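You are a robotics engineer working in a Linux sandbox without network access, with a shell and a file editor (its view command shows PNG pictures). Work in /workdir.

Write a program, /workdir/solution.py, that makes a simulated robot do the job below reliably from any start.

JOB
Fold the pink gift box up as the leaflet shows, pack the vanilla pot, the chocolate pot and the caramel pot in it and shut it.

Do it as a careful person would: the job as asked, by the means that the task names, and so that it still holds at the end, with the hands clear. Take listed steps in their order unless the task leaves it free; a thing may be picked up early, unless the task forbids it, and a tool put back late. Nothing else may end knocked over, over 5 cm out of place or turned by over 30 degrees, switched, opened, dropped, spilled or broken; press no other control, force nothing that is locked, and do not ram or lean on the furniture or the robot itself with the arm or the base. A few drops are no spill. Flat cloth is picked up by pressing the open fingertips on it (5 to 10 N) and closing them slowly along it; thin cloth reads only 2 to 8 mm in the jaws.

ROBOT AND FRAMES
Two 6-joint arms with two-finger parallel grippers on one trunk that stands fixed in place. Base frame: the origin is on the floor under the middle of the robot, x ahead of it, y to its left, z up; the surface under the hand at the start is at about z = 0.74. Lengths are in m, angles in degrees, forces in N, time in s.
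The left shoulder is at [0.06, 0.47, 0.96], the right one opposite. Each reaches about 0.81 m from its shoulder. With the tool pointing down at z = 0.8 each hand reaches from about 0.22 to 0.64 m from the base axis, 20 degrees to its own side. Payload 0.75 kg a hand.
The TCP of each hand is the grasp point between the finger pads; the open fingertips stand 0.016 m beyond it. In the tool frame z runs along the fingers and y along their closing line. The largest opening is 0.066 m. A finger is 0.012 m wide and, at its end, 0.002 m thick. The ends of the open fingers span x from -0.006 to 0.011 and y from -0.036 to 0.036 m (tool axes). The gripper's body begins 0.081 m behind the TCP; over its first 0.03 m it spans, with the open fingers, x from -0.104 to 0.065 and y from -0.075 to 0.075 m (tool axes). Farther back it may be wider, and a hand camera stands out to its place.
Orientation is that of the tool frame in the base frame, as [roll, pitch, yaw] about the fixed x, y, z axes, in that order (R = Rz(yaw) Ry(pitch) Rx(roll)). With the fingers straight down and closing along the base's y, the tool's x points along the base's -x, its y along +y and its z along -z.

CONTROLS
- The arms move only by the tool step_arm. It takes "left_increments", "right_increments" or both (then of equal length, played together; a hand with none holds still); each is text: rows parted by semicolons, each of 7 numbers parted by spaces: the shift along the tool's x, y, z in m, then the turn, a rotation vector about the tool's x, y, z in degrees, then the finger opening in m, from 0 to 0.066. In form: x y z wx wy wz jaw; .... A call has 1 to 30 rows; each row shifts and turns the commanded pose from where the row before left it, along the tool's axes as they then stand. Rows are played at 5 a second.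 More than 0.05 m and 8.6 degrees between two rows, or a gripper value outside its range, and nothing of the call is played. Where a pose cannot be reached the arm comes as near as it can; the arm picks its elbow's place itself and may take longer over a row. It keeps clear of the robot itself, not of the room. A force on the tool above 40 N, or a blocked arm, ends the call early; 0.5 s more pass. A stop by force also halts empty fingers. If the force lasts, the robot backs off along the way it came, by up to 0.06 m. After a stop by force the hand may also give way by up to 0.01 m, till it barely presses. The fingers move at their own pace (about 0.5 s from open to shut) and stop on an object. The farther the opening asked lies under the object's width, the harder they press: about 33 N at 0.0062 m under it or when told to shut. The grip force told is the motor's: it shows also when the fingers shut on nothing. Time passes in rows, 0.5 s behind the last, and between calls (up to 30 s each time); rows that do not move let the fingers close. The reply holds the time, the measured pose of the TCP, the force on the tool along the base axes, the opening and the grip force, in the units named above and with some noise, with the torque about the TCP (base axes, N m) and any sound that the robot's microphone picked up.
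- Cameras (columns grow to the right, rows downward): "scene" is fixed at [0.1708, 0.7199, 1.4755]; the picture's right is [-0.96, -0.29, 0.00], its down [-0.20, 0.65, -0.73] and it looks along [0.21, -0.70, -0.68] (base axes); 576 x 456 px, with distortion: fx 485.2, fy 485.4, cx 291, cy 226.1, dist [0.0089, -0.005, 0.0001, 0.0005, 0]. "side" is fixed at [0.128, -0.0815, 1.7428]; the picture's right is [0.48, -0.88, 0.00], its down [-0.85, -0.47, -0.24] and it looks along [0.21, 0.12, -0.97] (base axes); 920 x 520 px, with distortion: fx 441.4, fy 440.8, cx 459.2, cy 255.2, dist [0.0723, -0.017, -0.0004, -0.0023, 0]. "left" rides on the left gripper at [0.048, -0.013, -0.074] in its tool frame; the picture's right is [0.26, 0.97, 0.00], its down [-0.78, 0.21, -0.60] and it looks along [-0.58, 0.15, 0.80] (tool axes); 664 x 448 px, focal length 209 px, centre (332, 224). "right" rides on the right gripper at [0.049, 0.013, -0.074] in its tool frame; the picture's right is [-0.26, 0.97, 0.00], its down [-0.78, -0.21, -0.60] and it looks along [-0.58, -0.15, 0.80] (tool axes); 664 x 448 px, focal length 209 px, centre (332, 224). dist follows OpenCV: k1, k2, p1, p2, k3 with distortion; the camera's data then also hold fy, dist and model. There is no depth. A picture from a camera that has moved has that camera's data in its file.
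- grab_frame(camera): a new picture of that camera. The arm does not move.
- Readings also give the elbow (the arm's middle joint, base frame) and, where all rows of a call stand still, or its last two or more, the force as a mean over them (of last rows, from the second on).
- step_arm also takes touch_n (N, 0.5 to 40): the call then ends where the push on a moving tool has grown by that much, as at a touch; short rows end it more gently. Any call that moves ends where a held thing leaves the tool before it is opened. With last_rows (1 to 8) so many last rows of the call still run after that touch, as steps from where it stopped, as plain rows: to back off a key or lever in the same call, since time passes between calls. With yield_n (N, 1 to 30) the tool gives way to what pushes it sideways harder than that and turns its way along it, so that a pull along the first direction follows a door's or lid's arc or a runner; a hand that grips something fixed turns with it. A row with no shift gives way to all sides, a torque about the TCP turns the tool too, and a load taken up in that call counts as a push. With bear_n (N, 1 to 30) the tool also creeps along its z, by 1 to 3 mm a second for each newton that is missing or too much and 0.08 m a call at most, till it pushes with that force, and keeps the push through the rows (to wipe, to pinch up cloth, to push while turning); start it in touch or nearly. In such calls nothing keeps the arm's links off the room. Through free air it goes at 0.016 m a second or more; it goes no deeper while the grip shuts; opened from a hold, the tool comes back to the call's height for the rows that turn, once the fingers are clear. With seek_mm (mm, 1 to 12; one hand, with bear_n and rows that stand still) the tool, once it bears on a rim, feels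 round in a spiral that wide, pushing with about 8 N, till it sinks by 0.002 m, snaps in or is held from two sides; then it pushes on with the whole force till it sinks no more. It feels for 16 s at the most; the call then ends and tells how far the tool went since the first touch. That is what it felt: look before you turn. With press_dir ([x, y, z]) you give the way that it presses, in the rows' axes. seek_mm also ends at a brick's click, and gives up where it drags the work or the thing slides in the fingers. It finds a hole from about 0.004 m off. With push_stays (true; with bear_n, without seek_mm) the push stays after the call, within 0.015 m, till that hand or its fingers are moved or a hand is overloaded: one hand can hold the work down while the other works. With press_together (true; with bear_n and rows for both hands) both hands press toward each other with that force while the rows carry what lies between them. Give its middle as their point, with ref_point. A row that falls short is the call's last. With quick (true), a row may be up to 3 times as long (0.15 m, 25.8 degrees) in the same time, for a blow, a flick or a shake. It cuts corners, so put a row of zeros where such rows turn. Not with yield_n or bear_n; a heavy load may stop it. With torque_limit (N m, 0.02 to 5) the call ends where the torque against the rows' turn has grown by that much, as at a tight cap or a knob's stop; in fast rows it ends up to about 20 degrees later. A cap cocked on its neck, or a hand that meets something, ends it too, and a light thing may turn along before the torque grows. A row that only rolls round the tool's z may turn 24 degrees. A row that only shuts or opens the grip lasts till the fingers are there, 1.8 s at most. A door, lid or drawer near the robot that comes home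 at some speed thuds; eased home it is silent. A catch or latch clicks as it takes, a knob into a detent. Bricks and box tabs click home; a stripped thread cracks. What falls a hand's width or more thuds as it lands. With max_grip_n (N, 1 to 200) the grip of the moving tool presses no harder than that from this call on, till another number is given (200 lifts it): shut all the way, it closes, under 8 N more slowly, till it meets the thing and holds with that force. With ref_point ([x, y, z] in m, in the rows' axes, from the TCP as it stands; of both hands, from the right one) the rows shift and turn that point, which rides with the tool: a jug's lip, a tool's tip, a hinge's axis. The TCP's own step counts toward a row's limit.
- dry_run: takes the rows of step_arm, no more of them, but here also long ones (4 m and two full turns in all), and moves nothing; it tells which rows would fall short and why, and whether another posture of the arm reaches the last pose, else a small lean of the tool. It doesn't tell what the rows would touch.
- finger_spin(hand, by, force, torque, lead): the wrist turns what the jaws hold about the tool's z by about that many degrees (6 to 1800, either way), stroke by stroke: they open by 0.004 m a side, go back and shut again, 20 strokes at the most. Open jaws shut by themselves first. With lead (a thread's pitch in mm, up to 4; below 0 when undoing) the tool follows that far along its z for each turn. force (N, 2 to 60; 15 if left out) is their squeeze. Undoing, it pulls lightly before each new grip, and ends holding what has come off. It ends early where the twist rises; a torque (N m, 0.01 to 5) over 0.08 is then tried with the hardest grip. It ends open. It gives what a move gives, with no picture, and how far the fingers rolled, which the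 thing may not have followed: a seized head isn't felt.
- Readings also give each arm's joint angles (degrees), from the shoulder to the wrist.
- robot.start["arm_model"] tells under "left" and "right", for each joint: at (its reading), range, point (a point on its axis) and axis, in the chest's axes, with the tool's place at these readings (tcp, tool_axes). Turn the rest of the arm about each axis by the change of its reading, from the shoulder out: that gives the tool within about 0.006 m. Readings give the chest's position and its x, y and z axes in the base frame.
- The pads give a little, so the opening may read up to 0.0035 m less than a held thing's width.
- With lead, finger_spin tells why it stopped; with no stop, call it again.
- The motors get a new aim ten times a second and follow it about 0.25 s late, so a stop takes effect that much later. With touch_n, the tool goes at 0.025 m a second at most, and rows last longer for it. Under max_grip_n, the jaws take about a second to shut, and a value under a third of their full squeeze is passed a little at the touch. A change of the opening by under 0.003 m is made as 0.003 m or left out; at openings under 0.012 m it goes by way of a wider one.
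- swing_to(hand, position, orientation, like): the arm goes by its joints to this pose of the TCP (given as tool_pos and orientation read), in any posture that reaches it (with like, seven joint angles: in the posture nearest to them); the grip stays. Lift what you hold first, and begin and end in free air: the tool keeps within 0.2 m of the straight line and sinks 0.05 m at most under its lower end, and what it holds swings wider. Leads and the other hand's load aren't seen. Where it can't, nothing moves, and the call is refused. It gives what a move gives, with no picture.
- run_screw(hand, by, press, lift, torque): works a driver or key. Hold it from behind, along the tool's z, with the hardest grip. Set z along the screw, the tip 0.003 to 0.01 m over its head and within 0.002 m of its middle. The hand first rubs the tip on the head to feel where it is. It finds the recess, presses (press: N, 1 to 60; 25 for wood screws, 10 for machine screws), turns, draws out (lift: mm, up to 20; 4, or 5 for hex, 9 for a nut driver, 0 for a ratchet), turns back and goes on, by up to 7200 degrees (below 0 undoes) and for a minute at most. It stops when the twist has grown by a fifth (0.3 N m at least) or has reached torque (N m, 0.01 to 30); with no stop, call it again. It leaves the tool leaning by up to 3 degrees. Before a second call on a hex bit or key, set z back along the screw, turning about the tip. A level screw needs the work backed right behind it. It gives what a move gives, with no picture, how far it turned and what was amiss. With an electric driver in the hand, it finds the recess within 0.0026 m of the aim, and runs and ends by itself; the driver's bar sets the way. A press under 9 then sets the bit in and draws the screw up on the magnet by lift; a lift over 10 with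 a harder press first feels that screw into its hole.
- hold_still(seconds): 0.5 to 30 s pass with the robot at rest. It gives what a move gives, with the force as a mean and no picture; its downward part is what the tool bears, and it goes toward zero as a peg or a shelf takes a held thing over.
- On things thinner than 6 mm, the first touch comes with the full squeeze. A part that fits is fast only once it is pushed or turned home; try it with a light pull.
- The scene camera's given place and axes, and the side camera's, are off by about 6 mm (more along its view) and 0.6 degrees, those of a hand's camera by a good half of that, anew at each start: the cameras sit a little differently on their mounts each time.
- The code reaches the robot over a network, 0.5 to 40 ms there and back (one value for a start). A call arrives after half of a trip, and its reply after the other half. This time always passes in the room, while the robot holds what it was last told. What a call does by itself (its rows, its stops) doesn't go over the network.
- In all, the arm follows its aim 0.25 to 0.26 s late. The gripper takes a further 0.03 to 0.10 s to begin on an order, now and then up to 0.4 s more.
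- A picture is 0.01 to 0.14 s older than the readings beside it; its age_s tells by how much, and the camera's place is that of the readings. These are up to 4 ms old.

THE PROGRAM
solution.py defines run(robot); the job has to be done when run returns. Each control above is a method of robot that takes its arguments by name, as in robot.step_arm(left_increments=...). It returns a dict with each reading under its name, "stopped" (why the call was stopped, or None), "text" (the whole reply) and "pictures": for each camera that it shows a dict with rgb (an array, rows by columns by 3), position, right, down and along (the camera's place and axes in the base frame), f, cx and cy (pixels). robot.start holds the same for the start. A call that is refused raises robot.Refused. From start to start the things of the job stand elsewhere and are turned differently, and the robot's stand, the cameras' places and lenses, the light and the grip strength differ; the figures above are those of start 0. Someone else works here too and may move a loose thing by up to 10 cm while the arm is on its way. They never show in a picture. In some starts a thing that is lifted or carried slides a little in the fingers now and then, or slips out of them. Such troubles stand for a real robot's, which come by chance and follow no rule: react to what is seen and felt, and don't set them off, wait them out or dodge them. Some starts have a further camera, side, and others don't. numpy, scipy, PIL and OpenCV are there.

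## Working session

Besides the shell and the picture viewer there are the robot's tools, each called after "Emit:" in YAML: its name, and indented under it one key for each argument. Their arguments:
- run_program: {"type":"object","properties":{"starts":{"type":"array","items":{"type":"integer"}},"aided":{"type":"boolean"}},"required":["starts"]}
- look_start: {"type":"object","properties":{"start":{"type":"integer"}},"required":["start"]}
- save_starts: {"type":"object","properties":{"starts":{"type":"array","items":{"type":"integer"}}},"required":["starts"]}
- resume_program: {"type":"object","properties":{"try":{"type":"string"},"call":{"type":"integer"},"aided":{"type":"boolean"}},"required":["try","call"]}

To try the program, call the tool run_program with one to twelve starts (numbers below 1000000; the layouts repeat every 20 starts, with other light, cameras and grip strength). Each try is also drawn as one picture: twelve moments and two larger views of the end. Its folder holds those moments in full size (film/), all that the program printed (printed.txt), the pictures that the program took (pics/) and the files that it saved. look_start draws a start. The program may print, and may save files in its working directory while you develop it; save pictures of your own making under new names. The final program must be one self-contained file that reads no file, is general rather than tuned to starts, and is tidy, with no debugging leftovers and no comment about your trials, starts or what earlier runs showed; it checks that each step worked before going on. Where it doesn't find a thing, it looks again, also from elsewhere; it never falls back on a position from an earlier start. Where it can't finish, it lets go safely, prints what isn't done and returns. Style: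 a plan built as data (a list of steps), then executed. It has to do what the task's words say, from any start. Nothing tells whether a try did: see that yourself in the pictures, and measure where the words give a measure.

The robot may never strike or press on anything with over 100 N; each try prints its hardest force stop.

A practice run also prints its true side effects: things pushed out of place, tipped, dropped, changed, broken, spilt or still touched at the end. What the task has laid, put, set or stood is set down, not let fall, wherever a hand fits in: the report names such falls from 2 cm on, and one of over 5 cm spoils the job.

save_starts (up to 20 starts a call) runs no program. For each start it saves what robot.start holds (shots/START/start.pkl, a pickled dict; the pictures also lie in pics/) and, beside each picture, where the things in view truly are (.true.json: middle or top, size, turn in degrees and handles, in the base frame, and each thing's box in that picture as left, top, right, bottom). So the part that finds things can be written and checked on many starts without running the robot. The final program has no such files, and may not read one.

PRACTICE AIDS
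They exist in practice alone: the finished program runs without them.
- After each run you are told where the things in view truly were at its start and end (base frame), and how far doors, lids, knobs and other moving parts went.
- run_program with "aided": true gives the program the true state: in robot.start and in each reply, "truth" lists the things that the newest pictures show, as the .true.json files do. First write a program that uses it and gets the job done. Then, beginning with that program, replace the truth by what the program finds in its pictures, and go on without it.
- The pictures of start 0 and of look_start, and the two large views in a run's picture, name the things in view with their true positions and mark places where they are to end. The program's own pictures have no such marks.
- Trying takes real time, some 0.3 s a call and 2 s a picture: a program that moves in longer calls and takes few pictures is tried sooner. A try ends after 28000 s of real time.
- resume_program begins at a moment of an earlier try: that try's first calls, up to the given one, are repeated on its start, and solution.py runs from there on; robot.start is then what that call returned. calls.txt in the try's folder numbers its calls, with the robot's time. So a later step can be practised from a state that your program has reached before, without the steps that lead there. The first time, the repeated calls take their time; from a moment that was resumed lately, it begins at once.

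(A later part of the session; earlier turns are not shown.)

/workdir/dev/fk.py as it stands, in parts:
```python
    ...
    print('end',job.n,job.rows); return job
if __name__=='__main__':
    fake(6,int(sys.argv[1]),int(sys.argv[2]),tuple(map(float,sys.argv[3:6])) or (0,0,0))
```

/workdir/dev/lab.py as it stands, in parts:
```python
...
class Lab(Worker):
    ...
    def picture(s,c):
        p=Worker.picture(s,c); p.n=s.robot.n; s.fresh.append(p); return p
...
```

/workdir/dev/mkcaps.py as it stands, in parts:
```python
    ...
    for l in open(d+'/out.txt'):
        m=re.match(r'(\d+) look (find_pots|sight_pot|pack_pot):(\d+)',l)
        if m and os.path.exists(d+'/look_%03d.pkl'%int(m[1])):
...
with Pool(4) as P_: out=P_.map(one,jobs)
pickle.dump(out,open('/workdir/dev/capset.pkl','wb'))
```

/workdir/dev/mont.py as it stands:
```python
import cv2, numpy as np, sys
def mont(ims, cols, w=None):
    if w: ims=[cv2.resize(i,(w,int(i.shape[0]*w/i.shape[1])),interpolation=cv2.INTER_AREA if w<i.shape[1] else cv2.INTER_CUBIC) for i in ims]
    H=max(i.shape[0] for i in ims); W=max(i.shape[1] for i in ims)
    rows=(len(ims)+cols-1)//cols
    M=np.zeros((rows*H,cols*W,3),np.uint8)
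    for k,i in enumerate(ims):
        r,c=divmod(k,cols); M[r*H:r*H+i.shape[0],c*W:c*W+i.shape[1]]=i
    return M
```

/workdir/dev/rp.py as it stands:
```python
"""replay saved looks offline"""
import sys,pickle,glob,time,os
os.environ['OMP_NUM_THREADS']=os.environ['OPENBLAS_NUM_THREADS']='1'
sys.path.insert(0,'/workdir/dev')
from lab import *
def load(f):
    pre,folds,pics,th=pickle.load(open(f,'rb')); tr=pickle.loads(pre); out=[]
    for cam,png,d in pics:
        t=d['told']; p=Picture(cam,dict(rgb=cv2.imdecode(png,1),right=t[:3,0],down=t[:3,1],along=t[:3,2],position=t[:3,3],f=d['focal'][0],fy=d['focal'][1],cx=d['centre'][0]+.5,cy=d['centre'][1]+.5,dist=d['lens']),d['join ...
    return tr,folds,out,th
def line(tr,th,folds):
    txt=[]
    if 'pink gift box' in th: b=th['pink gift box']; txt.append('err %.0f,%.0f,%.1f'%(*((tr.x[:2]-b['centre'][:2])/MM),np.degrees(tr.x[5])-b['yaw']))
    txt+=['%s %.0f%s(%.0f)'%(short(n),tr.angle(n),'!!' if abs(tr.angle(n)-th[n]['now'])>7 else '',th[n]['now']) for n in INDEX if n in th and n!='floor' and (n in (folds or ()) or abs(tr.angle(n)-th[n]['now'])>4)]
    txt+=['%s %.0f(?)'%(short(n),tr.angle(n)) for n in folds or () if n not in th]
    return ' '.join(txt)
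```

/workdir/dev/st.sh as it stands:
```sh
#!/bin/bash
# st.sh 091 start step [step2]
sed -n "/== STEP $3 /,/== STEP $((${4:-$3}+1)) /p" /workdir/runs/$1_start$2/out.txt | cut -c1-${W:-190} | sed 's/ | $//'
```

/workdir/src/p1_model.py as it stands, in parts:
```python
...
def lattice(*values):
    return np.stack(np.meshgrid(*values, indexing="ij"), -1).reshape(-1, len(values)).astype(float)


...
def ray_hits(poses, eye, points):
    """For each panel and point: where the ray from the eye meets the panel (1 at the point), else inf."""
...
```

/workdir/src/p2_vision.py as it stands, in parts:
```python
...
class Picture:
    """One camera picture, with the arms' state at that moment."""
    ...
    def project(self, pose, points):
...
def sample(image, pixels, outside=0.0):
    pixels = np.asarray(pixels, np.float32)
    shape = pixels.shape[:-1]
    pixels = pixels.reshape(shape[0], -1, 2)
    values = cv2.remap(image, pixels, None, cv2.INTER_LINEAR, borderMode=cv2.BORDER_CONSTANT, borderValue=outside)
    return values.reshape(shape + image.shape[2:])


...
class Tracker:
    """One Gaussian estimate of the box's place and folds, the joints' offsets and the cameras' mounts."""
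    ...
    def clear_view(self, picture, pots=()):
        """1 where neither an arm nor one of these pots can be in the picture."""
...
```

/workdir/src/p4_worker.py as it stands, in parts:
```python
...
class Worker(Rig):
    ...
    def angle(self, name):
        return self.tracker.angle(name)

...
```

```bash
cd /workdir/dev; cat > caps2.py <<'E'
from rp import *
from multiprocessing import Pool
S=pickle.load(open('/workdir/dev/capset.pkl','rb'))
def pic(raw):
    cam,png,d=raw; t=d['told']
    return Picture(cam,dict(rgb=cv2.imdecode(png,1),right=t[:3,0],down=t[:3,1],along=t[:3,2],position=t[:3,3],f=d['focal'][0],fy=d['focal'][1],cx=d['centre'][0]+.5,cy=d['centre'][1]+.5,dist=d['lens']),d['joints'],d['jaws'])
EPS,LW,HT=[float(a) for a in sys.argv[1:4]] if len(sys.argv)>3 else (0.015,0.35,0.2)
def caps_new(self, picture, middle, reach):
    steps = np.arange(-reach - 0.03, reach + 0.03, MM)
    points = middle + lattice(steps, steps, [0]).reshape(len(steps), len(steps), 3)
    pixel, depth = picture.project(self.eye(picture), points)
    colour, clear = sample(picture.colour, pixel), sample(self.clear_view(picture), pixel) * (depth > 0.02)
    colour = cv2.GaussianBlur(colour, (0, 0), 0.8)
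    slopes = np.array(np.gradient(colour, axis=(0, 1)))
    edge = (slopes[0] + 1j * slopes[1]) ** 2
    edge = edge.sum(2) / (np.abs(edge).sum(2) + EPS ** 2)
    own = cv2.blur(colour, (15, 15))

    def beside(image, way):
        return cv2.warpAffine(image.astype(np.float32), np.c_[np.eye(2), -way[1::-1] / MM], clear.shape)

    total, seen = np.zeros((2,) + clear.shape, np.float32)
    for way in RING:
        visible = beside(clear, way * POT_RADIUS)
        rim = beside((edge / (way[0] + 1j * way[1]) ** 2).real, way * (POT_RADIUS-0.5*MM))
        unlike = norm((beside(colour, way * (POT_RADIUS - 4 * MM)) - own) * (LW, 1, 1), axis=2)
        total += visible * rim / (1 + (unlike / HT) ** 4)
        seen += visible
    score = cv2.GaussianBlur(total / np.maximum(seen, 18) * clear, (0, 0), 0.8)
    peaks = (score > 0.25) & (score == cv2.dilate(score, np.ones((25, 25))))
    return [(score[i, j], points[i, j], own[i, j]) for i, j in np.argwhere(peaks)]
def one(k):
    f,kind,trb,raw,th=S[k]; tr=pickle.loads(trb); p=pic(raw); res=[]
    tops={n:np.array(t['centre'])+(0,0,.0215) for n,t in th.items()}
    eye,poses=tr.eye(p)[:3,3],tr.poses()
    for fn in (Tracker.caps_in,caps_new):
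        r={}
        if kind=='pack_pot':
            for n,c in tops.items():
                if c[1]<-0.03 or n not in tr.pots or norm(tr.pots[n]-c)>.02: continue
                if np.isfinite(ray_hits(poses,eye,c[None]+.001*W)).any() and ray_hits(poses,eye,c[None]).min()<1: continue
                found=[cap for rise in (-9,-6,-3,0,3,6) for cap in fn(tr,p,tr.pots[n]+rise*MM*W,10*MM)]
                b=max(found,key=lambda c:c[0],default=(0,c,0)); r[n[:3]+('H' if c[2]>.82 else 'I')]=(b[0],(b[1]-c)/MM)
        else:
            found=[cap for z in CAP_HEIGHTS for cap in fn(tr,p,np.array([.4,-.17,z]),.2)]
            found=[c for c in found if not np.isfinite(ray_hits(poses,eye,c[1][None])).any()]
            for n,c in tops.items():
                if c[1]>-0.03: continue
                px,d=p.project(tr.eye(p),c+RING*POT_RADIUS); vis=sample(tr.clear_view(p),px).mean()
                if vis<.75: continue
                b=max([x for x in found if norm((x[1]-c)[:2])<.012 and x[1][2]>.79],key=lambda c:c[0],default=(0,c,0)); r[n[:3]]=(b[0],(b[1]-c)/MM)
            b=max([x for x in found if all(norm(x[1]-c)>.035 for c in tops.values())],key=lambda c:c[0],default=(0,np.zeros(3),0)); r['false']=(b[0],b[1]/MM)
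        res.append(r)
    return f[14:].replace('look_','').replace('.pkl',''),res
if __name__=='__main__':
    with Pool(2) as P_: out=P_.map(one,range(len(S)))
    pickle.dump(out,open('capres.pkl','wb'))
    for key in ('van','cho','car','false','vanH','choH','carH','vanI','choI','carI'):
        for i in (0,1):
            v=[(r[i][key][0],f) for f,r in out if key in r[i]]; e=np.array([r[i][key][1] for f,r in out if key in r[i]])
            if not v: continue
            v.sort(reverse=key=='false'); print(key,i,len(v),'med %.2f'%np.median([a for a,_ in v]),['%.2f %s'%a for a in v[:4]],'' if key=='false' else (np.median(e,0),e.std(0)))
E
time python3 caps2.py
```

```text
van 0 51 med 0.90 ['0.62 094_start10/315', '0.68 094_start19/303', '0.69 094_start15/319', '0.71 094_start16/343'] (array([-1. ,  0. ,  0.5]), array([3.2, 1.9, 0. ]))
van 1 51 med 0.94 ['0.77 094_start10/315', '0.81 094_start16/343', '0.81 094_start19/303', '0.82 094_start15/319'] (array([-1. ,  0. ,  0.5]), array([3.2, 2. , 0. ]))
cho 0 73 med 0.72 ['0.00 094_start14/311', '0.00 094_start14/313', '0.00 094_start16/343', '0.00 094_start8/321'] (array([-1. ,  0. ,  0.5]), array([3.2, 2.3, 0.1]))
cho 1 73 med 0.86 ['0.51 094_start8/321', '0.57 094_start16/343', '0.59 094_start14/313', '0.59 094_start11/398'] (array([-1. ,  0. ,  0.5]), array([3.4, 2.2, 0. ]))
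car 0 86 med 0.76 ['0.00 094_start12/398', '0.00 094_start16/343', '0.00 094_start19/339', '0.41 094_start19/345'] (array([-2. ,  0. ,  0.5]), array([3.4, 2.2, 0.2]))
car 1 86 med 0.86 ['0.00 094_start12/398', '0.00 094_start16/343', '0.48 094_start11/414', '0.50 094_start19/339'] (array([-3. ,  0. ,  0.5]), array([3.4, 2.4, 0.2]))
false 0 114 med 0.44 ['0.59 094_start9/321', '0.58 094_start18/336', '0.56 094_start14/313', '0.55 094_start10/315'] 
false 1 114 med 0.36 ['0.50 094_start9/321', '0.49 094_start14/313', '0.47 094_start11/398', '0.45 093_start4/006'] 
vanH 0 12 med 0.48 ['0.00 094_start17/345', '0.44 094_start12/389', '0.45 094_start9/328', '0.45 094_start11/405'] (array([ 0.2,  7.3, -3.4]), array([2.5, 3.9, 1.8]))
vanH 1 12 med 0.56 ['0.49 094_start11/405', '0.51 094_start14/320', '0.53 094_start12/389', '0.53 094_start16/350'] (array([-0.7,  5.4, -2.8]), array([2. , 4.3, 2. ]))
choH 0 12 med 0.44 ['0.00 094_start12/406', '0.00 094_start18/361', '0.41 094_start9/352', '0.41 094_start11/422'] (array([-0.2, 19.1,  2.1]), array([ 2.7, 16.6,  5.3]))
choH 1 12 med 0.54 ['0.43 094_start11/422', '0.44 094_start18/361', '0.48 094_start12/406', '0.49 094_start19/326'] (array([-1.4,  3.9, -3.8]), array([2.3, 1.8, 1.2]))
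carH 0 11 med 0.00 ['0.00 094_start10/358', '0.00 094_start12/423', '0.00 094_start14/373', '0.00 094_start15/361'] (array([0., 0., 0.]), array([1.5, 2.4, 2.7]))
carH 1 11 med 0.47 ['0.34 094_start9/370', '0.35 094_start18/381', '0.38 094_start17/381', '0.40 094_start12/423'] (array([-1.4,  1.4, -2. ]), array([2.3, 4.6, 3.1]))
vanI 0 52 med 0.93 ['0.00 094_start12/406', '0.00 094_start17/363', '0.40 094_start8/363', '0.41 094_start17/381'] (array([-1.5,  3.1, -3.5]), array([ 8.2, 11.5,  4. ]))
vanI 1 52 med 0.96 ['0.00 094_start11/422', '0.00 094_start16/368', '0.00 094_start8/363', '0.25 094_start13/325'] (array([-2.2,  0.5,  0. ]), array([ 7.3, 11.1,  4. ]))
choI 0 34 med 0.84 ['0.00 094_start11/442', '0.00 094_start12/423', '0.00 094_start13/343', '0.00 094_start14/373'] (array([-0.4,  1.9, -2.9]), array([4.9, 5.2, 3. ]))
choI 1 34 med 0.75 ['0.00 094_start11/442', '0.00 094_start12/423', '0.00 094_start13/343', '0.00 094_start14/373'] (array([-0.2,  0.7, -3.4]), array([4.1, 4.6, 3.2]))
carI 0 11 med 0.89 ['0.83 094_start15/368', '0.85 094_start16/397', '0.89 094_start10/365', '0.89 094_start13/350'] (array([-1. ,  2.5, -6.3]), array([2.3, 1.5, 1.3]))
carI 1 11 med 0.95 ['0.92 094_start15/368', '0.94 094_start16/397', '0.94 094_start13/350', '0.95 094_start8/370'] (array([-1.6,  1.2, -3.2]), array([2.5, 1.6, 0.4]))
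real	4m0.992s
user	7m27.499s
sys	0m25.549s
```

```bash
cd /workdir/dev; cat > show.py <<'E'
import sys,cv2,pickle
from mont import mont
ims=[]
for a in sys.argv[3:]:
    r,n=a.split('/'); pre,folds,pics,th=pickle.load(open(f'/workdir/runs/{r}/look_{n}.pkl','rb'))
    for cam,png,d in pics[:1]:
        i=cv2.imdecode(png,1)[...,::-1].copy()
        if cam in('left','right'): i=cv2.rotate(i,cv2.ROTATE_180)
        cv2.putText(i,a,(5,20),0,.6,(0,255,0),2); ims.append(i)
cv2.imwrite('t.png',mont(ims,int(sys.argv[1]),int(sys.argv[2])))
E
python3 show.py 3 520 094_start8/321 094_start12/398 094_start16/343 094_start11/414 094_start14/313 094_start9/321 094_start9/370 094_start18/381 094_start11/405
```

```text
(no output)
```

View /workdir/dev/t.png

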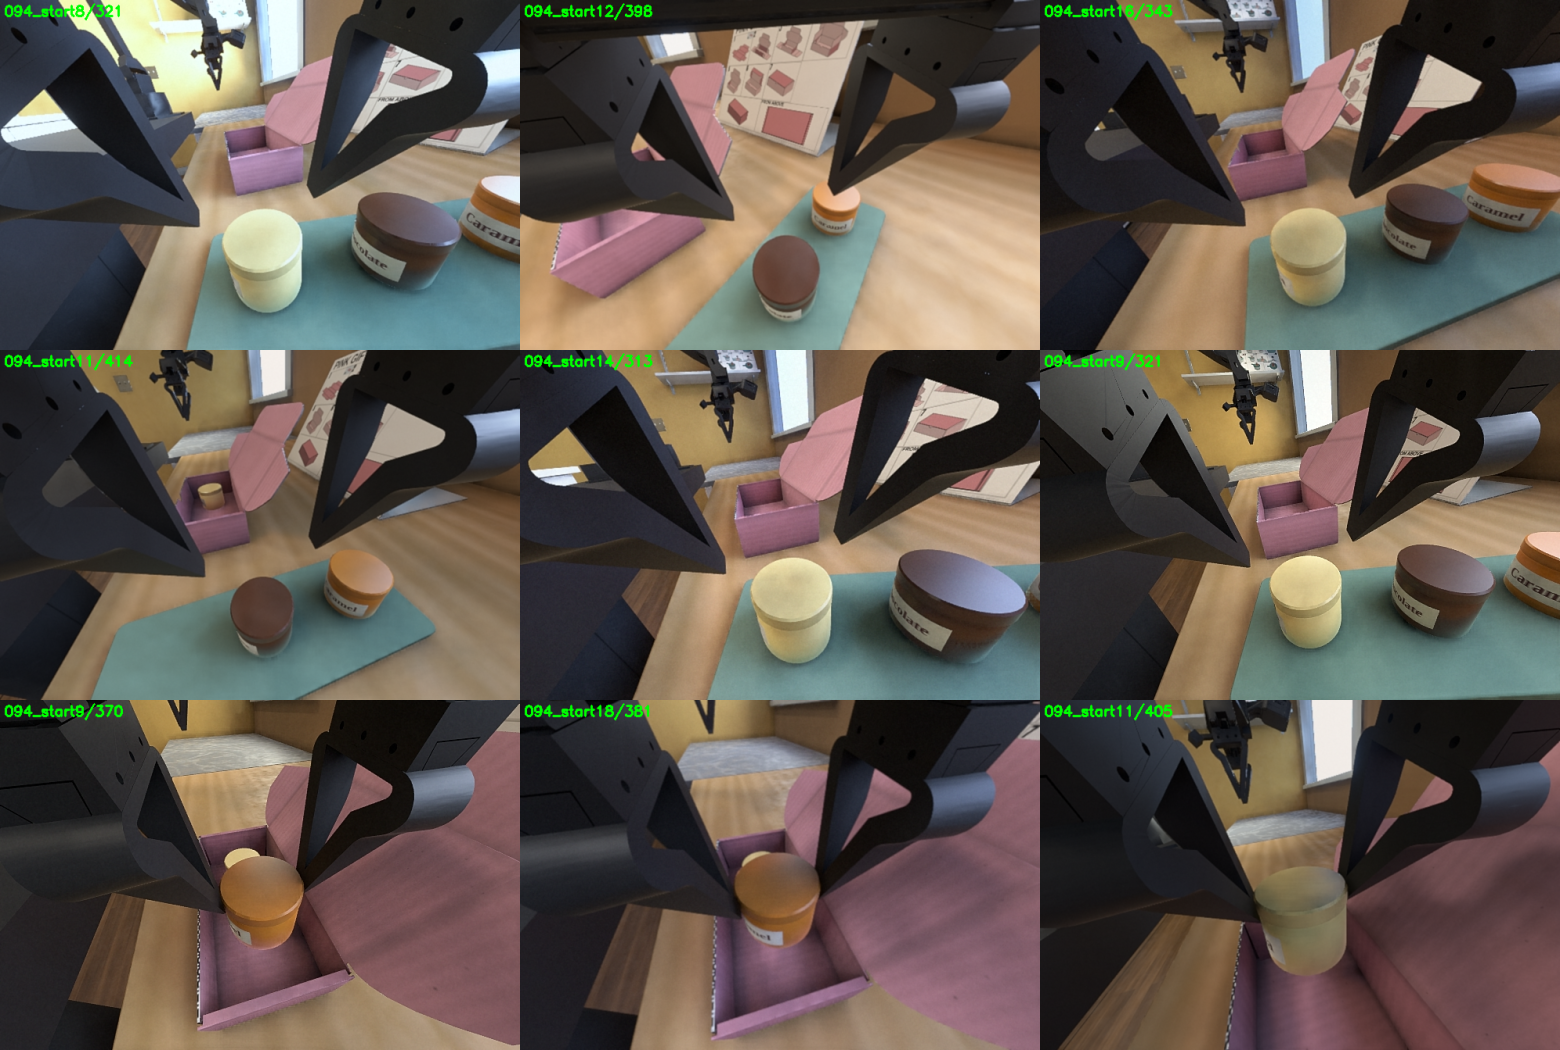

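```bash
cd /workdir/dev; cat > caps3.py <<'E'
import sys; sys.argv=sys.argv[:1]
from caps2 import *
def rect(tr,p,middle,reach):
    steps = np.arange(-reach - 0.03, reach + 0.03, MM)
    points = middle + lattice(steps, steps, [0]).reshape(len(steps), len(steps), 3)
    pixel, depth = p.project(tr.eye(p), points)
    on=np.isfinite(ray_hits(tr.poses(),tr.eye(p)[:3,3],points.reshape(-1,3))).any(0).reshape(points.shape[:2])
    return sample(p.colour, pixel).astype(np.float16), (sample(tr.clear_view(p), pixel) * (depth > 0.02)).astype(np.float16),points[0,0],on
def prep(k):
    f,kind,trb,raw,th=S[k]; tr=pickle.loads(trb); p=pic(raw)
    tops={n:np.array(t['centre'])+(0,0,.0215) for n,t in th.items()}
    name=f[14:].replace('look_','').replace('.pkl','')
    if kind=='pack_pot':
        last=[n for n in POTS if n in tops and tops[n][1]>-0.03]
        if not last: return None
        n=last[-1]; c=tops[n]
        return name,kind,{n:c},[rect(tr,p,tr.pots[n]+rise*MM*W,15*MM) for rise in range(-15,10,3)],tr.pots[n],tr.tool(RIGHT,p.joints[RIGHT])
    near=min(tops,key=lambda n:norm(tops[n]-tr.tool(RIGHT,p.joints[RIGHT])[:3,3]))
    return name,kind,tops,[rect(tr,p,np.array([.4,-.17,CAP_HEIGHTS[0]]),.2)],near,None
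with Pool(2) as P_: out=[o for o in P_.map(prep,range(len(S))) if o]
pickle.dump(out,open('caprect.pkl','wb'))
E
time python3 caps3.py; cat > caps4.py <<'E'
from rp import *
R=pickle.load(open('caprect.pkl','rb'))
def kernels(r0,wd):
    o=np.arange(-28,29); z=o[:,None]+1j*o; ring=np.exp(-((np.abs(z)-r0)/wd)**2); ring/=ring.sum()
    spin=ring*np.exp(-2j*np.angle(z)); disc=(np.abs(z)<20)/(np.abs(z)<20).sum()
    return ring,spin,disc
def detect(colour,clear,EPS,IN,PEN,r0,wd,bl):
    ring,spin,disc=kernels(r0,wd)
    colour=cv2.GaussianBlur(colour.astype(np.float32),(0,0),bl); clear=clear.astype(np.float32)
    a,b=np.gradient(colour,axis=(0,1)); edge=(a+1j*b)**2; power=np.abs(edge).sum(2)
    edge=edge.sum(2)/(power+EPS**2)*clear
    f=lambda im,k:cv2.filter2D(im.astype(np.float32),-1,k.astype(np.float32),borderType=cv2.BORDER_CONSTANT)
    rim=(f(edge.real,spin.real)-f(edge.imag,spin.imag))/np.maximum(f(clear,ring),0.75)
    rough=f(np.where(clear>0.5,power/(power+IN**2),0.3),disc)
    return (rim-PEN*rough)*clear
def ev(*par):
    T={'target':[],'other':[],'find':[],'false':[],'held':[],'in':[]}; E={'held':[],'in':[],'target':[]}
    for name,kind,tops,rects,near,tool in R:
        if kind=='pack_pot':
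            c=list(tops.values())[0]; best=(-9,None)
            for col,cl,o,on in rects:
                s=detect(col,cl,*par)[30:-30,30:-30]; i,j=np.unravel_index(s.argmax(),s.shape); best=max(best,(s.max(),o+np.array([i+30,j+30,0])*MM),key=lambda b:b[0])
            k='held' if c[2]>.81 else 'in'; T[k].append((best[0],name)); E[k].append((best[1]-c)/MM)
        else:
            col,cl,o,on=rects[0]; s=detect(col,cl,*par)*~on; m=np.ones(s.shape,np.uint8)
            for n,c in tops.items():
                i,j=((c-o)[:2]/MM).round().astype(int); cv2.circle(m,(int(j),int(i)),35,0,-1)
                if c[1]>-.03 or min(i,j)<30 or cl[i-24:i+25,j-24:j+25].mean()<.8: continue
                w=s[i-10:i+11,j-10:j+11]; k='find' if kind=='find_pots' else 'target' if n==near else 'other'; T[k].append((w.max(),name))
            T['false'].append(((s*m).max(),name))
    print(par)
    for k,v in T.items():
        v.sort(reverse=k=='false'); print('  ',k,len(v),'med %.2f'%np.median([a for a,_ in v]),' '.join('%.2f(%s)'%(a,n[9:]) for a,n in v[:4]),(np.median(E[k],0),np.std(E[k],0)) if E.get(k) else '')
if __name__=='__main__':
    for par in eval(sys.argv[1]): ev(*par)
E
time python3 caps4.py "[(.015,.05,1,24,1,.8),(.01,.04,1,24,1,.8),(.006,.03,.5,24,1,.8),(.01,.04,1,24,1.5,1.1)]"
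```

```text
(0.015, 0.05, 1, 24, 1, 0.8)
   target 85 med 0.86 0.74(10/315) 0.74(19/339) 0.74(10/351) 0.75(15/336) 
   other 48 med 0.76 0.62(18/336) 0.64(15/319) 0.65(10/315) 0.67(15/319) 
   find 80 med 0.89 0.74(4/006) 0.76(4/006) 0.80(19/006) 0.81(18/006) 
   false 114 med 0.30 0.45(9/321) 0.42(14/313) 0.41(16/377) 0.39(5/006) 
   held 35 med 0.59 0.46(15/361) 0.48(16/350) 0.48(11/405) 0.49(14/320) (array([-1.1,  4.1, -3.5]), array([2.4, 3.5, 1.6]))
   in 35 med 0.92 0.66(15/350) 0.70(13/332) 0.71(10/347) 0.71(16/375) (array([-2.1,  1.1, -2.8]), array([2.6, 3.1, 2. ]))
(0.01, 0.04, 1, 24, 1, 0.8)
   target 85 med 0.84 0.68(10/351) 0.68(19/339) 0.69(15/336) 0.70(19/345) 
   other 48 med 0.73 0.60(18/336) 0.62(15/319) 0.62(15/319) 0.62(14/313) 
   find 80 med 0.90 0.81(4/006) 0.81(19/006) 0.82(4/006) 0.82(16/006) 
   false 114 med 0.34 0.49(9/321) 0.46(14/313) 0.43(16/377) 0.42(5/006) 
   held 35 med 0.55 0.38(15/361) 0.43(10/358) 0.47(12/406) 0.48(18/361) (array([-0.8,  4.8, -3.6]), array([2.4, 3.7, 1.7]))
   in 35 med 0.90 0.62(15/350) 0.69(10/347) 0.69(16/375) 0.71(13/332) (array([-2.1,  1.2, -2.9]), array([2.5, 3.1, 2.2]))
(0.006, 0.03, 0.5, 24, 1, 0.8)
   target 85 med 0.86 0.75(19/339) 0.75(10/315) 0.75(15/336) 0.75(10/351) 
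   other 48 med 0.77 0.63(18/336) 0.68(15/319) 0.69(8/321) 0.69(15/319) 
   find 80 med 0.92 0.83(19/006) 0.85(16/006) 0.85(4/006) 0.86(10/006) 
   false 114 med 0.40 0.57(9/321) 0.55(5/006) 0.54(14/313) 0.49(11/006) 
   held 35 med 0.62 0.50(15/361) 0.52(14/320) 0.53(10/358) 0.54(11/405) (array([-0.8,  4.8, -3.8]), array([2.4, 3.7, 1.7]))
   in 35 med 0.92 0.67(15/350) 0.73(13/332) 0.73(16/375) 0.73(10/347) (array([-2.1,  1.8, -3.3]), array([2.5, 3.2, 2.5]))
(0.01, 0.04, 1, 24, 1.5, 1.1)
   target 85 med 0.82 0.66(19/339) 0.67(10/315) 0.68(19/345) 0.69(10/351) 
   other 48 med 0.70 0.56(18/336) 0.58(15/319) 0.60(14/313) 0.61(8/321) 
   find 80 med 0.89 0.78(4/006) 0.79(15/006) 0.80(4/006) 0.80(19/006) 
   false 114 med 0.34 0.49(9/321) 0.47(14/313) 0.45(16/377) 0.42(5/006) 
   held 35 med 0.52 0.36(15/361) 0.42(12/406) 0.43(17/363) 0.43(18/361) (array([-0.7,  5.2, -4.2]), array([2.4, 3.2, 1.5]))
   in 35 med 0.90 0.67(13/332) 0.68(15/350) 0.68(16/375) 0.69(10/347) (array([-2.1,  1.3, -2.9]), array([2.5, 3.1, 2.4]))
real	0m54.302s
user	1m37.755s
sys	0m6.803s

real	3m25.142s
user	3m22.902s
sys	0m1.770s
```

```bash
cd /workdir; W=200 dev/st.sh 094 13 20 22 | head -70; W=200 dev/st.sh 094 14 22 | head -50
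```

```text
== STEP 20 pack the vanilla pot @ 294 33:33
295 pack_pot:110 l -325,-48,160 e-0.3,-2.9,-1.7 j66.0/0 | B=91
296 pick_pot:84 r 127,-1,123 e-0.6,0.0,-0.1 j16.0/0 | box 336,63,741 -94 t0 rt=95
297 pick_pot:84 r 263,22,107 e-1.0,0.3,0.2 j66.0/0
298 look sight_pot:38 r 262/267 err 0,-1,0.0
299 pick_pot:84 r 260,32,72 e1.3,1.6,-0.2 j66.0/0
300 look sight_pot:38 r 255/265 err 1,-2,-0.3
301 pick_pot:96 r 260,33,62 e-0.0,0.5,-0.2 j66.0/0
302 pick_pot:97 r 260,33,37 e0.5,-1.8,-0.3 j66.0/0
303 pick_pot:97 r 260,33,37 e-0.4,0.4,-0.6 j66.0/0
304 pick_pot:100 r 260,33,37 e0.4,-0.6,-0.3 j47.8/23
305 pick_pot:103 r 260,33,109 e0.5,-1.9,-1.6 j47.8/23 | van 348,-203,842 t0
306 pack_pot:114 r -55,1,103 e0.1,-1.5,-1.9 j47.8/23 | van 342,112,836 t0
307 look pack_pot:116 r 27/28 err -2,-1,0.3
308 pack_pot:121 r -48,-0,81 e-0.1,-0.3,-3.4 j47.8/23 | van 337,107,812 t0
309 pack_pot:121 r -48,-0,81 e-0.6,-1.8,-2.1 j47.8/23
310 pack_pot:122 r -48,-0,41 e1.2,-0.9,0.5 j47.8/23 | van 337,106,776 t0
311 pack_pot:123 r -48,-0,29 e0.1,-0.5,0.1 j47.8/23 F11,-4,8 | van 337,107,763 t0
312 pack_pot:124 r -48,-1,29 e-2.5,-0.9,1.9 j55.8/0
313 pack_pot:125 r -48,-0,116 e-0.7,0.9,4.0 j55.8/0
314 look pack_pot:128 r 65/67 err -2,2,0.2
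pots cho -2,-3,1 car -7,-1,1 van -1,1,-0
== STEP 21 pack the chocolate pot @ 314 34:47
315 pick_pot:84 r 240,118,107 e0.9,1.4,1.9 j65.8/0
316 look sight_pot:38 r 184/187 err -0,2,0.3
317 pick_pot:84 r 238,117,72 e1.8,0.6,1.6 j65.8/0
318 look sight_pot:38 r 183/191 err 1,1,-0.1
319 pick_pot:96 r 238,117,62 e0.0,0.8,-1.3 j65.8/0
320 pick_pot:97 r 238,117,37 e-0.2,0.4,-1.1 j65.8/0
321 pick_pot:97 r 238,117,37 e0.0,-0.7,-2.1 j65.8/0
322 pick_pot:100 r 238,117,37 e-0.8,0.6,2.9 j47.8/22
323 pick_pot:103 r 238,117,109 e2.0,-0.2,0.9 j47.8/22 | cho 436,-184,842 t0
324 pack_pot:114 r 1,1,103 e2.6,-0.9,-1.7 j47.8/22 | cho 337,60,833 t0
325 look pack_pot:116 r 41/41 err -1,2,0.1
326 pack_pot:121 r 1,1,78 e0.6,0.4,-1.3 j47.8/22 | cho 337,63,808 t1
327 pack_pot:121 r 1,1,78 e0.1,0.2,-1.1 j47.8/22
328 pack_pot:122 r 1,1,38 e-12.4,5.0,35.6 j48.0/23 | cho 342,76,806 t2
329 pack_pot:123 r 1,1,26 e-14.8,7.2,39.5 j47.8/23 F9,-6,19 | cho 345,79,804 t13 van 339,111,764 t3
330 pack_pot:124 r -14,9,65 e-3.6,0.9,10.4 j56.0/0 | box 336,66,741 -94 t0 cho 338,79,763 t0 van 343,142,763 t0
331 pack_pot:125 r 1,1,113 e-2.3,0.4,6.1 j56.0/0
332 look pack_pot:128 r 66/67 err -1,1,0.0
pots cho -0,2,-3 car -3,0,1 van -7,-34,-0
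== STEP 22 pack the caramel pot @ 332 35:44
333 pick_pot:84 r 214,204,106 e-0.6,2.6,1.0 j66.0/0
334 look sight_pot:38 r 52/52 err -1,1,0.4
335 pick_pot:84 r 216,204,71 e-2.0,0.9,1.9 j66.0/0
336 look sight_pot:38 r 22/22 err -0,1,0.2
337 pick_pot:96 r 216,204,61 e-2.3,0.3,2.5 j66.0/0
338 pick_pot:97 r 216,204,36 e-1.5,0.6,1.9 j66.0/0
339 pick_pot:97 r 216,204,36 e-1.4,0.4,1.1 j66.0/0
340 pick_pot:100 r 216,204,36 e-0.1,1.4,0.4 j47.8/23
341 pick_pot:103 r 216,204,108 e-1.8,2.0,0.1 j47.8/22 | car 527,-161,843 t0
342 pack_pot:114 r 56,1,103 e0.5,-0.5,2.4 j47.5/22 | car 333,11,839 t0
343 look pack_pot:116 r 89/122 err -1,2,-0.1
344 pack_pot:121 r 56,1,77 e1.1,0.1,-2.5 j47.5/22 | car 333,11,809 t1
345 pack_pot:121 r 56,1,77 e-1.3,0.4,1.5 j47.5/22 | car 333,14,813 t0
346 pack_pot:122 r 56,1,37 e-1.0,-2.3,0.4 j47.5/22 | car 330,13,772 t1
347 pack_pot:123 r 56,1,25 e-1.0,-0.8,3.9 j47.8/23 F9,-5,12 | car 332,14,763 t0
348 pack_pot:124 r 55,0,29 e-1.3,1.0,3.6 j55.5/0
349 pack_pot:125 r 56,1,112 e-0.5,4.0,3.4 j55.5/0
350 look pack_pot:128 r 103/152 err -1,2,-0.2
pots cho -0,2,-3 car -1,3,-6 van -7,-34,-0
== STEP 23 fold the lid's wings @ 350 36:37
== STEP 22 pack the caramel pot @ 347 36:28
348 pick_pot:84 r 264,157,107 e-0.5,0.9,1.1 j65.8/0
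349 look sight_pot:38 r 108/117 err 1,1,0.0 ri 88(84)
350 pick_pot:84 r 265,153,72 e-0.0,-0.1,0.9 j65.8/0
351 look sight_pot:38 r 84/87 err 1,1,-0.2 ri 88(84)
352 pick_pot:96 r 264,154,62 e0.4,0.0,0.2 j65.8/0
353 pick_pot:97 r 264,154,37 e0.6,0.8,0.4 j65.8/0
354 pick_pot:97 r 264,154,37 e0.6,-1.1,-1.4 j65.8/0
355 pick_pot:100 r 264,154,37 e-0.8,0.7,0.4 j47.9/23
356 TEXT ['stopped in row 6 (right hand): the held thing left the tool; the commanded pose is now the measured one']
358 pick_pot:103 r 264,154,109 e-1.7,3.0,-13.2 j30.0/0
>>   pack the caramel pot: stopped in row 6 (right hand): the held thing left the tool; the commanded pose is now the measured one
359 let_go:45 r 272,157,165 e-1.6,1.8,1.9 j46.0/0
360 let_go:45 r 219,-15,180 e-1.0,2.1,2.0 j66.0/0
363 look carry_out:61 l 70/76 r 82/87 s 99/102 err -1,2,-0.5 L -40(-39) lw 18(17) ri 88(84)
364 pick_pot:84 r 264,157,107 e-2.3,0.8,0.9 j66.0/0
365 look sight_pot:38 r 98/103 err 0,2,-0.3 ri 88(84)
366 pick_pot:84 r 265,156,72 e0.2,-0.8,-0.9 j66.0/0
367 look sight_pot:38 r 85/87 err 0,1,-0.3 ri 88(84)
368 pick_pot:96 r 264,156,62 e0.1,-0.1,-0.1 j66.0/0
369 pick_pot:97 r 264,156,37 e-0.4,-0.1,-0.1 j66.0/0
370 pick_pot:100 r 264,156,37 e0.6,0.2,-1.0 j47.7/23
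371 pick_pot:103 r 264,156,109 e-0.1,0.4,-0.4 j47.7/23 | car 477,-209,844 t0
372 pack_pot:114 r 56,1,103 e1.2,-1.0,-1.1 j47.5/23 | car 336,10,838 t0
373 look pack_pot:116 r 109/140 err -0,0,-0.1 ri 88(84)
374 pack_pot:121 r 56,1,77 e0.4,0.2,-1.9 j47.5/22 | car 337,9,812 t1
375 pack_pot:121 r 56,1,77 e1.4,0.4,-2.3 j47.5/22
376 pack_pot:122 r 56,1,37 e0.6,0.4,0.9 j47.5/22 | car 337,9,775 t1
377 pack_pot:123 r 56,1,25 e-0.2,-1.0,1.5 j47.5/22 F4,-2,8 | car 336,10,763 t0
378 pack_pot:124 r 56,0,27 e-2.0,-0.5,3.6 j55.5/0
379 pack_pot:125 r 56,1,112 e-2.0,2.1,4.1 j55.5/0
380 look pack_pot:128 r 124/149 err -1,1,-0.1 ri 88(84)
pots cho -0,3,-3 car -1,3,-7 van -0,4,-3
== STEP 23 fold the lid's wings @ 380 38:17
```

```bash
cd /workdir; W=200 dev/st.sh 094 15 20 22 | grep -v look | head -70; cd dev; python3 caps4.py "[(.015,.06,1,23.3,1,.8)]"
```

```text
== STEP 20 pack the vanilla pot @ 313 35:14
314 pack_pot:110 l -315,-43,161 e1.3,-1.0,-0.3 j65.9/0
315 pick_pot:84 r 129,-7,123 e0.0,-0.7,0.7 j15.9/0 | box 340,74,741 -92 t0
316 pick_pot:84 r 238,-12,108 e-1.9,0.8,0.6 j66.0/0
318 pick_pot:84 r 239,-6,73 e1.0,-0.9,-0.4 j66.0/0
320 pick_pot:96 r 238,-6,63 e0.2,-0.8,-0.6 j66.0/0
321 pick_pot:97 r 238,-6,38 e0.3,-0.4,-0.5 j66.0/0
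322 pick_pot:100 r 238,-6,38 e0.7,0.2,-1.0 j47.7/23
323 pick_pot:103 r 238,-6,110 e0.3,-0.1,0.1 j47.7/23 | van 325,-168,845 t0
324 pack_pot:114 r -55,1,103 e0.9,-1.4,-2.0 j47.7/23 | van 345,124,837 t1
326 pack_pot:121 r -45,1,81 e0.3,2.2,-0.9 j47.7/23 | van 345,115,816 t1
327 pack_pot:121 r -45,1,81 e1.3,1.9,-1.2 j47.7/23
328 pack_pot:122 r -45,1,41 e0.5,0.4,-0.7 j47.7/23 | van 343,116,776 t1
329 pack_pot:123 r -45,1,29 e0.6,-0.3,-1.8 j47.7/22 F7,-4,6 | van 342,115,763 t0
330 pack_pot:124 r -44,0,28 e-2.7,-0.2,4.1 j55.7/0
331 pack_pot:125 r -45,1,116 e-0.9,-0.3,3.5 j55.7/0
pots cho -2,1,1 car -2,0,1 van -2,2,-4
== STEP 21 pack the chocolate pot @ 332 36:20
333 pick_pot:84 r 242,85,107 e-1.4,1.1,1.1 j65.7/0
335 pick_pot:84 r 243,82,72 e-0.4,0.5,0.6 j65.7/0
337 pick_pot:96 r 246,82,62 e-0.9,-0.4,-0.3 j65.7/0
338 pick_pot:97 r 246,82,37 e-0.4,-0.6,0.5 j65.7/0
339 pick_pot:97 r 246,82,37 e-0.6,0.1,0.2 j65.7/0
340 pick_pot:100 r 246,82,37 e0.3,0.2,-1.0 j47.9/23
341 pick_pot:103 r 246,82,109 e0.9,0.1,0.1 j47.9/23 | cho 414,-176,845 t0
342 pack_pot:114 r 1,1,103 e0.2,-3.2,-1.3 j47.9/22 | cho 340,74,838 t0
344 pack_pot:121 r 1,1,78 e0.9,-0.8,-2.7 j47.9/23 | cho 340,73,811 t0
345 pack_pot:121 r 1,1,78 e0.3,-0.7,-1.3 j47.9/23
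346 pack_pot:122 r 1,1,38 e1.4,3.4,2.2 j48.0/23 | cho 345,82,780 t41 van 347,139,763 t0
347 pack_pot:123 r 1,1,26 e-1.3,4.1,6.8 j47.9/23 F3,-0,12 | cho 346,84,772 t41
348 pack_pot:124 r -1,5,33 e-3.6,1.0,4.6 j55.9/0
349 pack_pot:125 r 1,1,113 e-0.3,1.1,3.1 j55.9/0
pots cho -4,-12,-5 car -2,0,1 van -7,-22,-4
== STEP 22 pack the caramel pot @ 350 37:17
351 pick_pot:84 r 246,175,107 e-1.0,1.1,1.7 j65.9/0
353 pick_pot:84 r 248,175,72 e-1.7,-0.1,0.5 j65.9/0
355 pick_pot:96 r 249,172,62 e-1.4,-0.3,-0.1 j65.9/0
356 pick_pot:97 r 249,172,37 e-0.2,-0.3,1.0 j65.9/0
357 pick_pot:97 r 249,172,37 e1.3,-0.1,-1.3 j65.9/0
358 pick_pot:100 r 249,172,37 e0.1,1.7,-0.3 j47.5/23
359 pick_pot:103 r 249,172,109 e0.9,0.8,-0.8 j47.5/22 | car 505,-181,843 t0
360 pack_pot:114 r 56,1,103 e0.8,1.0,-1.3 j47.5/23 | car 342,19,837 t0
362 pack_pot:121 r 56,1,78 e1.8,1.6,0.1 j47.5/23 | car 341,18,813 t0
363 pack_pot:121 r 56,1,78 e1.2,0.0,-1.8 j47.5/23
364 pack_pot:122 r 56,1,38 e-0.7,0.3,-0.4 j47.5/23 | car 339,21,773 t0
365 pack_pot:123 r 56,1,26 e-0.9,-0.0,1.8 j47.5/23 F3,-0,12 | car 339,21,763 t0
366 pack_pot:124 r 55,1,28 e-1.2,0.7,4.5 j55.5/0
367 pack_pot:125 r 56,1,113 e-1.4,0.7,4.6 j55.5/0
pots cho -4,-12,-5 car -1,2,-10 van -7,-22,-4
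== STEP 23 fold the lid's wings @ 368 38:10
(0.015, 0.06, 1, 23.3, 1, 0.8)
   target 85 med 0.88 0.77(10/315) 0.79(15/336) 0.80(19/303) 0.81(19/339) 
   other 48 med 0.80 0.64(10/315) 0.68(15/319) 0.69(18/336) 0.71(13/298) 
   find 80 med 0.91 0.77(4/006) 0.79(4/006) 0.81(7/006) 0.82(19/006) 
   false 114 med 0.31 0.48(9/321) 0.42(16/377) 0.42(14/313) 0.41(5/006) 
   held 35 med 0.62 0.47(15/361) 0.51(16/350) 0.52(11/405) 0.54(19/309) (array([-1.4,  1.5, -1.5]), array([2.2, 2.8, 1.5]))
   in 35 med 0.93 0.65(15/350) 0.73(16/375) 0.74(10/347) 0.74(11/429) (array([-2.5, -0.7,  2.1]), array([2.5, 2.8, 1.7]))
```

```bash
cd /workdir; W=200 dev/st.sh 094 13 23 26 | head -80
```

```text
== STEP 23 fold the lid's wings @ 350 36:37
351 fold_wings:28 l -158,115,155 e1.2,-2.1,-0.1 j66.0/0
352 look fold_wings:28 l 249/253 err -0,1,-0.4
353 fold_wings:28 r 161,129,143 e5.2,5.6,-1.3 j65.5/0
355 fold_wings:28 r 161,129,143 e-2.7,-1.1,1.5 j65.5/0
356 look fold_wings:28 r 240/250 err -0,1,0.1
357 fold_wings:31 l -142,103,133 e1.9,0.0,-0.2 j40.0/0 r 144,113,124 e-0.6,-2.2,1.6 j39.8/0
358 fold_wings:31 l -125,90,112 e1.0,-0.0,1.1 j40.0/0 r 126,97,106 e-0.2,-0.6,-0.2 j39.8/0
359 fold_wings:31 l -125,90,112 e-0.7,-0.7,-2.0 j40.0/0 r 126,97,106 e-1.4,-0.4,0.4 j39.8/0
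360 fold_wings:32 l -125,90,112 e-1.5,1.1,2.6 j0.8/34 r 127,97,106 e-0.4,-0.3,-0.8 j0.8/33
361 fold_wings:35 l -114,48,128 e-1.2,1.1,2.9 j0.8/33 r 114,48,128 e-0.0,0.3,0.8 j0.8/33 | lw=55 L=-18 rw=55
362 fold_wings:35 l -85,39,128 e0.7,0.0,3.6 j0.8/33 r 114,42,127 e0.3,1.1,1.0 j0.8/34 | lw=115 L=-13
364 fold_wings:35 l -114,42,127 e-0.4,1.5,3.2 j0.8/33 r 114,42,127 e1.2,0.2,0.7 j0.8/33 | lt=90 lw=55
365 fold_wings:35 l -114,42,127 e-0.7,1.2,3.3 j0.8/33 r 85,39,128 e0.8,1.8,-0.2 j0.8/33 | rw=116
367 fold_wings:35 l -108,45,128 e-0.9,1.3,3.7 j0.8/33 r 108,45,128 e-0.1,1.2,0.5 j0.8/33 | lw=68 L=-18 rw=68
368 fold_wings:40 l -123,26,194 e-1.6,1.6,0.9 j66.0/0 r 123,26,194 e-1.1,1.3,1.1 j66.0/0 | L=-26
370 look fold_wings:43 l 119/130 r 115/129 err 1,1,-0.3 L -25(-26) lw 67(67) rw 67(67)
== STEP 24 fold the tuck flap @ 370 38:22
371 fold_tuck:53 r 219,-10,180 e-0.9,0.9,2.3 j66.0/0
372 fold_tuck:54 l -92,128,220 e-2.7,-0.4,3.1 j66.0/0
373 look fold_tuck:54 l 237/272 err 1,1,-0.1
374 fold_tuck:57 l -50,111,181 e0.0,-1.1,-1.4 j40.0/0
375 fold_tuck:57 l -50,111,181 e-1.4,0.7,1.1 j40.0/0
376 fold_tuck:58 l -50,111,181 e-0.6,-0.1,-0.5 j0.8/34
377 fold_tuck:59 l -50,118,119 e0.2,2.2,2.0 j0.8/33 | B=88 L=-66 T=110
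379 fold_tuck:61 l -50,84,173 e0.6,0.5,-1.1 j0.8/33 | L=-33 T=66
380 fold_tuck:62 l -88,64,205 e-0.2,0.4,-1.6 j16.8/0
381 fold_tuck:64 l -88,64,203 e-1.3,-0.9,-1.2 j66.0/0
383 look fold_tuck:64 l 119/153 s 90/93 err 0,1,0.2 L -28(-33) T 61(65)
== STEP 25 put the wings inside the end walls @ 383 39:21
384 enter_wings:82 l -148,154,152 e-0.2,0.8,0.4 j66.0/0
387 look enter_wings:82 l 39/57 r 70/76 s 23/24 err 0,0,-0.5 L -28(-33) T 61(65)
388 enter_wings:83 l -98,154,101 e3.6,0.3,1.1 j42.0/0 | B=90
389 enter_wings:85 l -98,39,107 e-3.1,2.6,-1.7 j42.0/0 | B=91 L=1
390 enter_wings:87 r 161,29,161 e-0.3,0.2,-1.2 j66.0/0
391 look enter_wings:87 r 159/211 err 0,0,-0.6
392 enter_wings:89 r 122,19,121 e-0.5,-0.6,-0.3 j0.0/26 | box 334,65,741 -94 t0
393 enter_wings:93 l -90,26,113 e-1.2,0.9,0.3 j42.0/0 r 95,8,118 e2.2,1.9,0.4 j0.0/26 | lw=96 L=4 rw=93
394 enter_wings:93 l -90,14,111 e-0.5,1.4,0.5 j42.0/0 r 95,-4,108 e-0.5,1.1,0.8 j0.0/26 | car 329,13,763 t0 L=13 rw=98
395 enter_wings:93 l -90,-1,104 e-0.3,0.6,1.0 j42.0/1 r 95,-15,92 e0.8,0.0,-0.1 j0.0/26 | lw=98 rw=96
396 enter_wings:93 l -94,-9,91 e1.8,-0.3,1.0 j42.3/0 r 103,-22,74 e-1.0,-0.2,-0.1 j0.0/26 | lw=88 rw=88 van 340,141,763 t0
397 enter_wings:96 r 143,-20,147 e-1.2,-1.6,0.8 j66.0/0 | L=44
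399 look enter_wings:98 r 144/152 s 39/40 err 0,-1,-0.1 L 45(44) lw 88(88) rw 89(88)
== STEP 26 put the tuck flap inside the front wall @ 399 40:31
400 enter_tuck:118 r 32,-9,162 e-1.7,-1.9,1.7 j66.0/0 | L=46
401 look enter_tuck:118 r 112/115 err -1,-0,0.0
402 enter_tuck:120 r 25,-20,119 e-0.6,-0.7,0.7 j66.0/0
403 enter_tuck:122 r 22,-24,104 e-1.3,1.5,1.9 j55.0/0 | cho 335,78,763 t0 T=68
404 enter_tuck:123 l -132,1,146 e-0.5,-1.2,-0.8 j58.0/0
405 enter_tuck:123 l -322,-44,160 e-2.1,-1.5,-0.2 j66.0/0
406 enter_tuck:126 r 22,-21,100 e-3.1,-2.7,1.0 j49.0/0 | L=50 T=80
407 enter_tuck:126 r 22,-18,97 e-2.8,-3.1,3.2 j39.8/1 | T=95
408 enter_tuck:126 r 22,-14,96 e-2.5,-4.6,2.3 j34.3/1 | T=108
409 enter_tuck:126 r 22,-18,89 e-1.8,2.6,6.1 j34.5/1 | box 336,65,741 -92 t0 car 333,12,763 t0 cho 339,77,763 t0 L=52 T=112
410 enter_tuck:126 r 22,-22,79 e-2.9,7.7,12.5 j34.8/3 | T=117
411 enter_tuck:126 r 22,-25,69 e-4.1,13.2,18.7 j36.5/5 | T=122
412 enter_tuck:126 r 22,-25,69 e-4.2,12.7,18.4 j37.0/6
413 enter_tuck:128 r 21,-40,65 e-3.7,18.9,13.0 j66.0/0 | lt=88 T=93
414 enter_tuck:129 r 21,-43,57 e-3.7,22.6,24.1 j66.3/0 | L=50 T=91
415 enter_tuck:130 r 31,-43,146 e0.2,-7.9,-9.0 j66.0/0 | box 306,61,741 -104 t0 car 293,10,763 t0 cho 311,73,763 t0 lw=77 L=23 rw=68 T=71 van 326,133,763 t0
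418 look enter_tuck:130 r 11/136 s 25/84 l 21/81 err 2,1,0.3 L 93!!(22) T 81!!(71) lt 92(88) lw 88!!(75) rw 89!!(67) | li=92
>>   put the tuck flap inside the front wall: not folded far enough: tuck
419 enter_wings:80 r 205,52,180 e-0.9,-4.1,-5.6 j66.0/0 | box 317,4,741 -101 t0 B=89 car 306,-47,763 t0 cho 321,17,763 t0 lw=67 L=13 T=67 van 333,78,763 t0
421 enter_wings:80 r 205,52,180 e1.9,-1.7,-2.5 j66.0/0
422 enter_wings:82 l -148,154,152 e3.8,-0.6,-1.2 j66.0/0
425 look enter_wings:82 l 42/43 r 99/164 s 77/83 err 1,-0,-0.3 L 94!!(13) T 81!!(67) lt 92(87) lw 88!!(67) rw 89!!(67)
426 enter_wings:82 l -148,154,152 e0.5,-1.4,-0.0 j66.0/0
427 look enter_wings:82 l 45/47 err 0,0,-0.3 L 94!!(13) T 81!!(67) lt 92(87) lw 88!!(67) rw 89!!(67)
428 enter_wings:83 l -98,154,101 e-0.9,0.4,0.6 j42.0/0
429 enter_wings:85 l -98,39,107 e0.6,-0.4,-2.3 j42.0/0
430 enter_wings:87 r 161,29,161 e0.6,1.5,-2.4 j66.0/0
431 look enter_wings:87 r 134/187 err 1,-0,-0.2 T 81!!(67) lt 92(87) li 88(92) lw 88!!(67) rw 89!!(67)
432 enter_wings:89 r 122,19,121 e0.3,-4.4,-4.9 j0.0/26
433 enter_wings:93 l -90,26,113 e-2.0,-0.1,-0.9 j42.0/1 r 95,8,118 e1.2,-0.8,-1.1 j0.0/26 | lw=97 L=17 rw=99
434 enter_wings:93 l -90,14,111 e-0.3,-0.6,0.1 j42.0/0 r 95,-4,108 e0.5,-0.4,-0.6 j0.0/26 | L=22
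435 enter_wings:93 l -90,-1,104 e-0.7,1.6,0.1 j42.0/0 r 95,-15,92 e0.2,-0.3,-1.0 j0.0/25 | rw=97
436 enter_wings:93 l -94,-9,91 e1.1,0.0,-0.5 j42.0/0 r 103,-22,74 e-0.2,0.5,0.8 j0.0/26 | lw=88 rw=88
437 enter_wings:96 r 143,-20,147 e-0.7,1.4,3.0 j65.8/0 | L=46
440 look enter_wings:98 r 79/172 s 1/1 l 11/69 err -0,0,0.1 L 49(48) T 81!!(67) lt 92(87) li 88(92) lw 87(88) rw 91(88) | L=48
441 enter_tuck:118 r 32,-15,159 e-1.6,-2.4,-0.2 j65.8/0 | B=91 L=50
```

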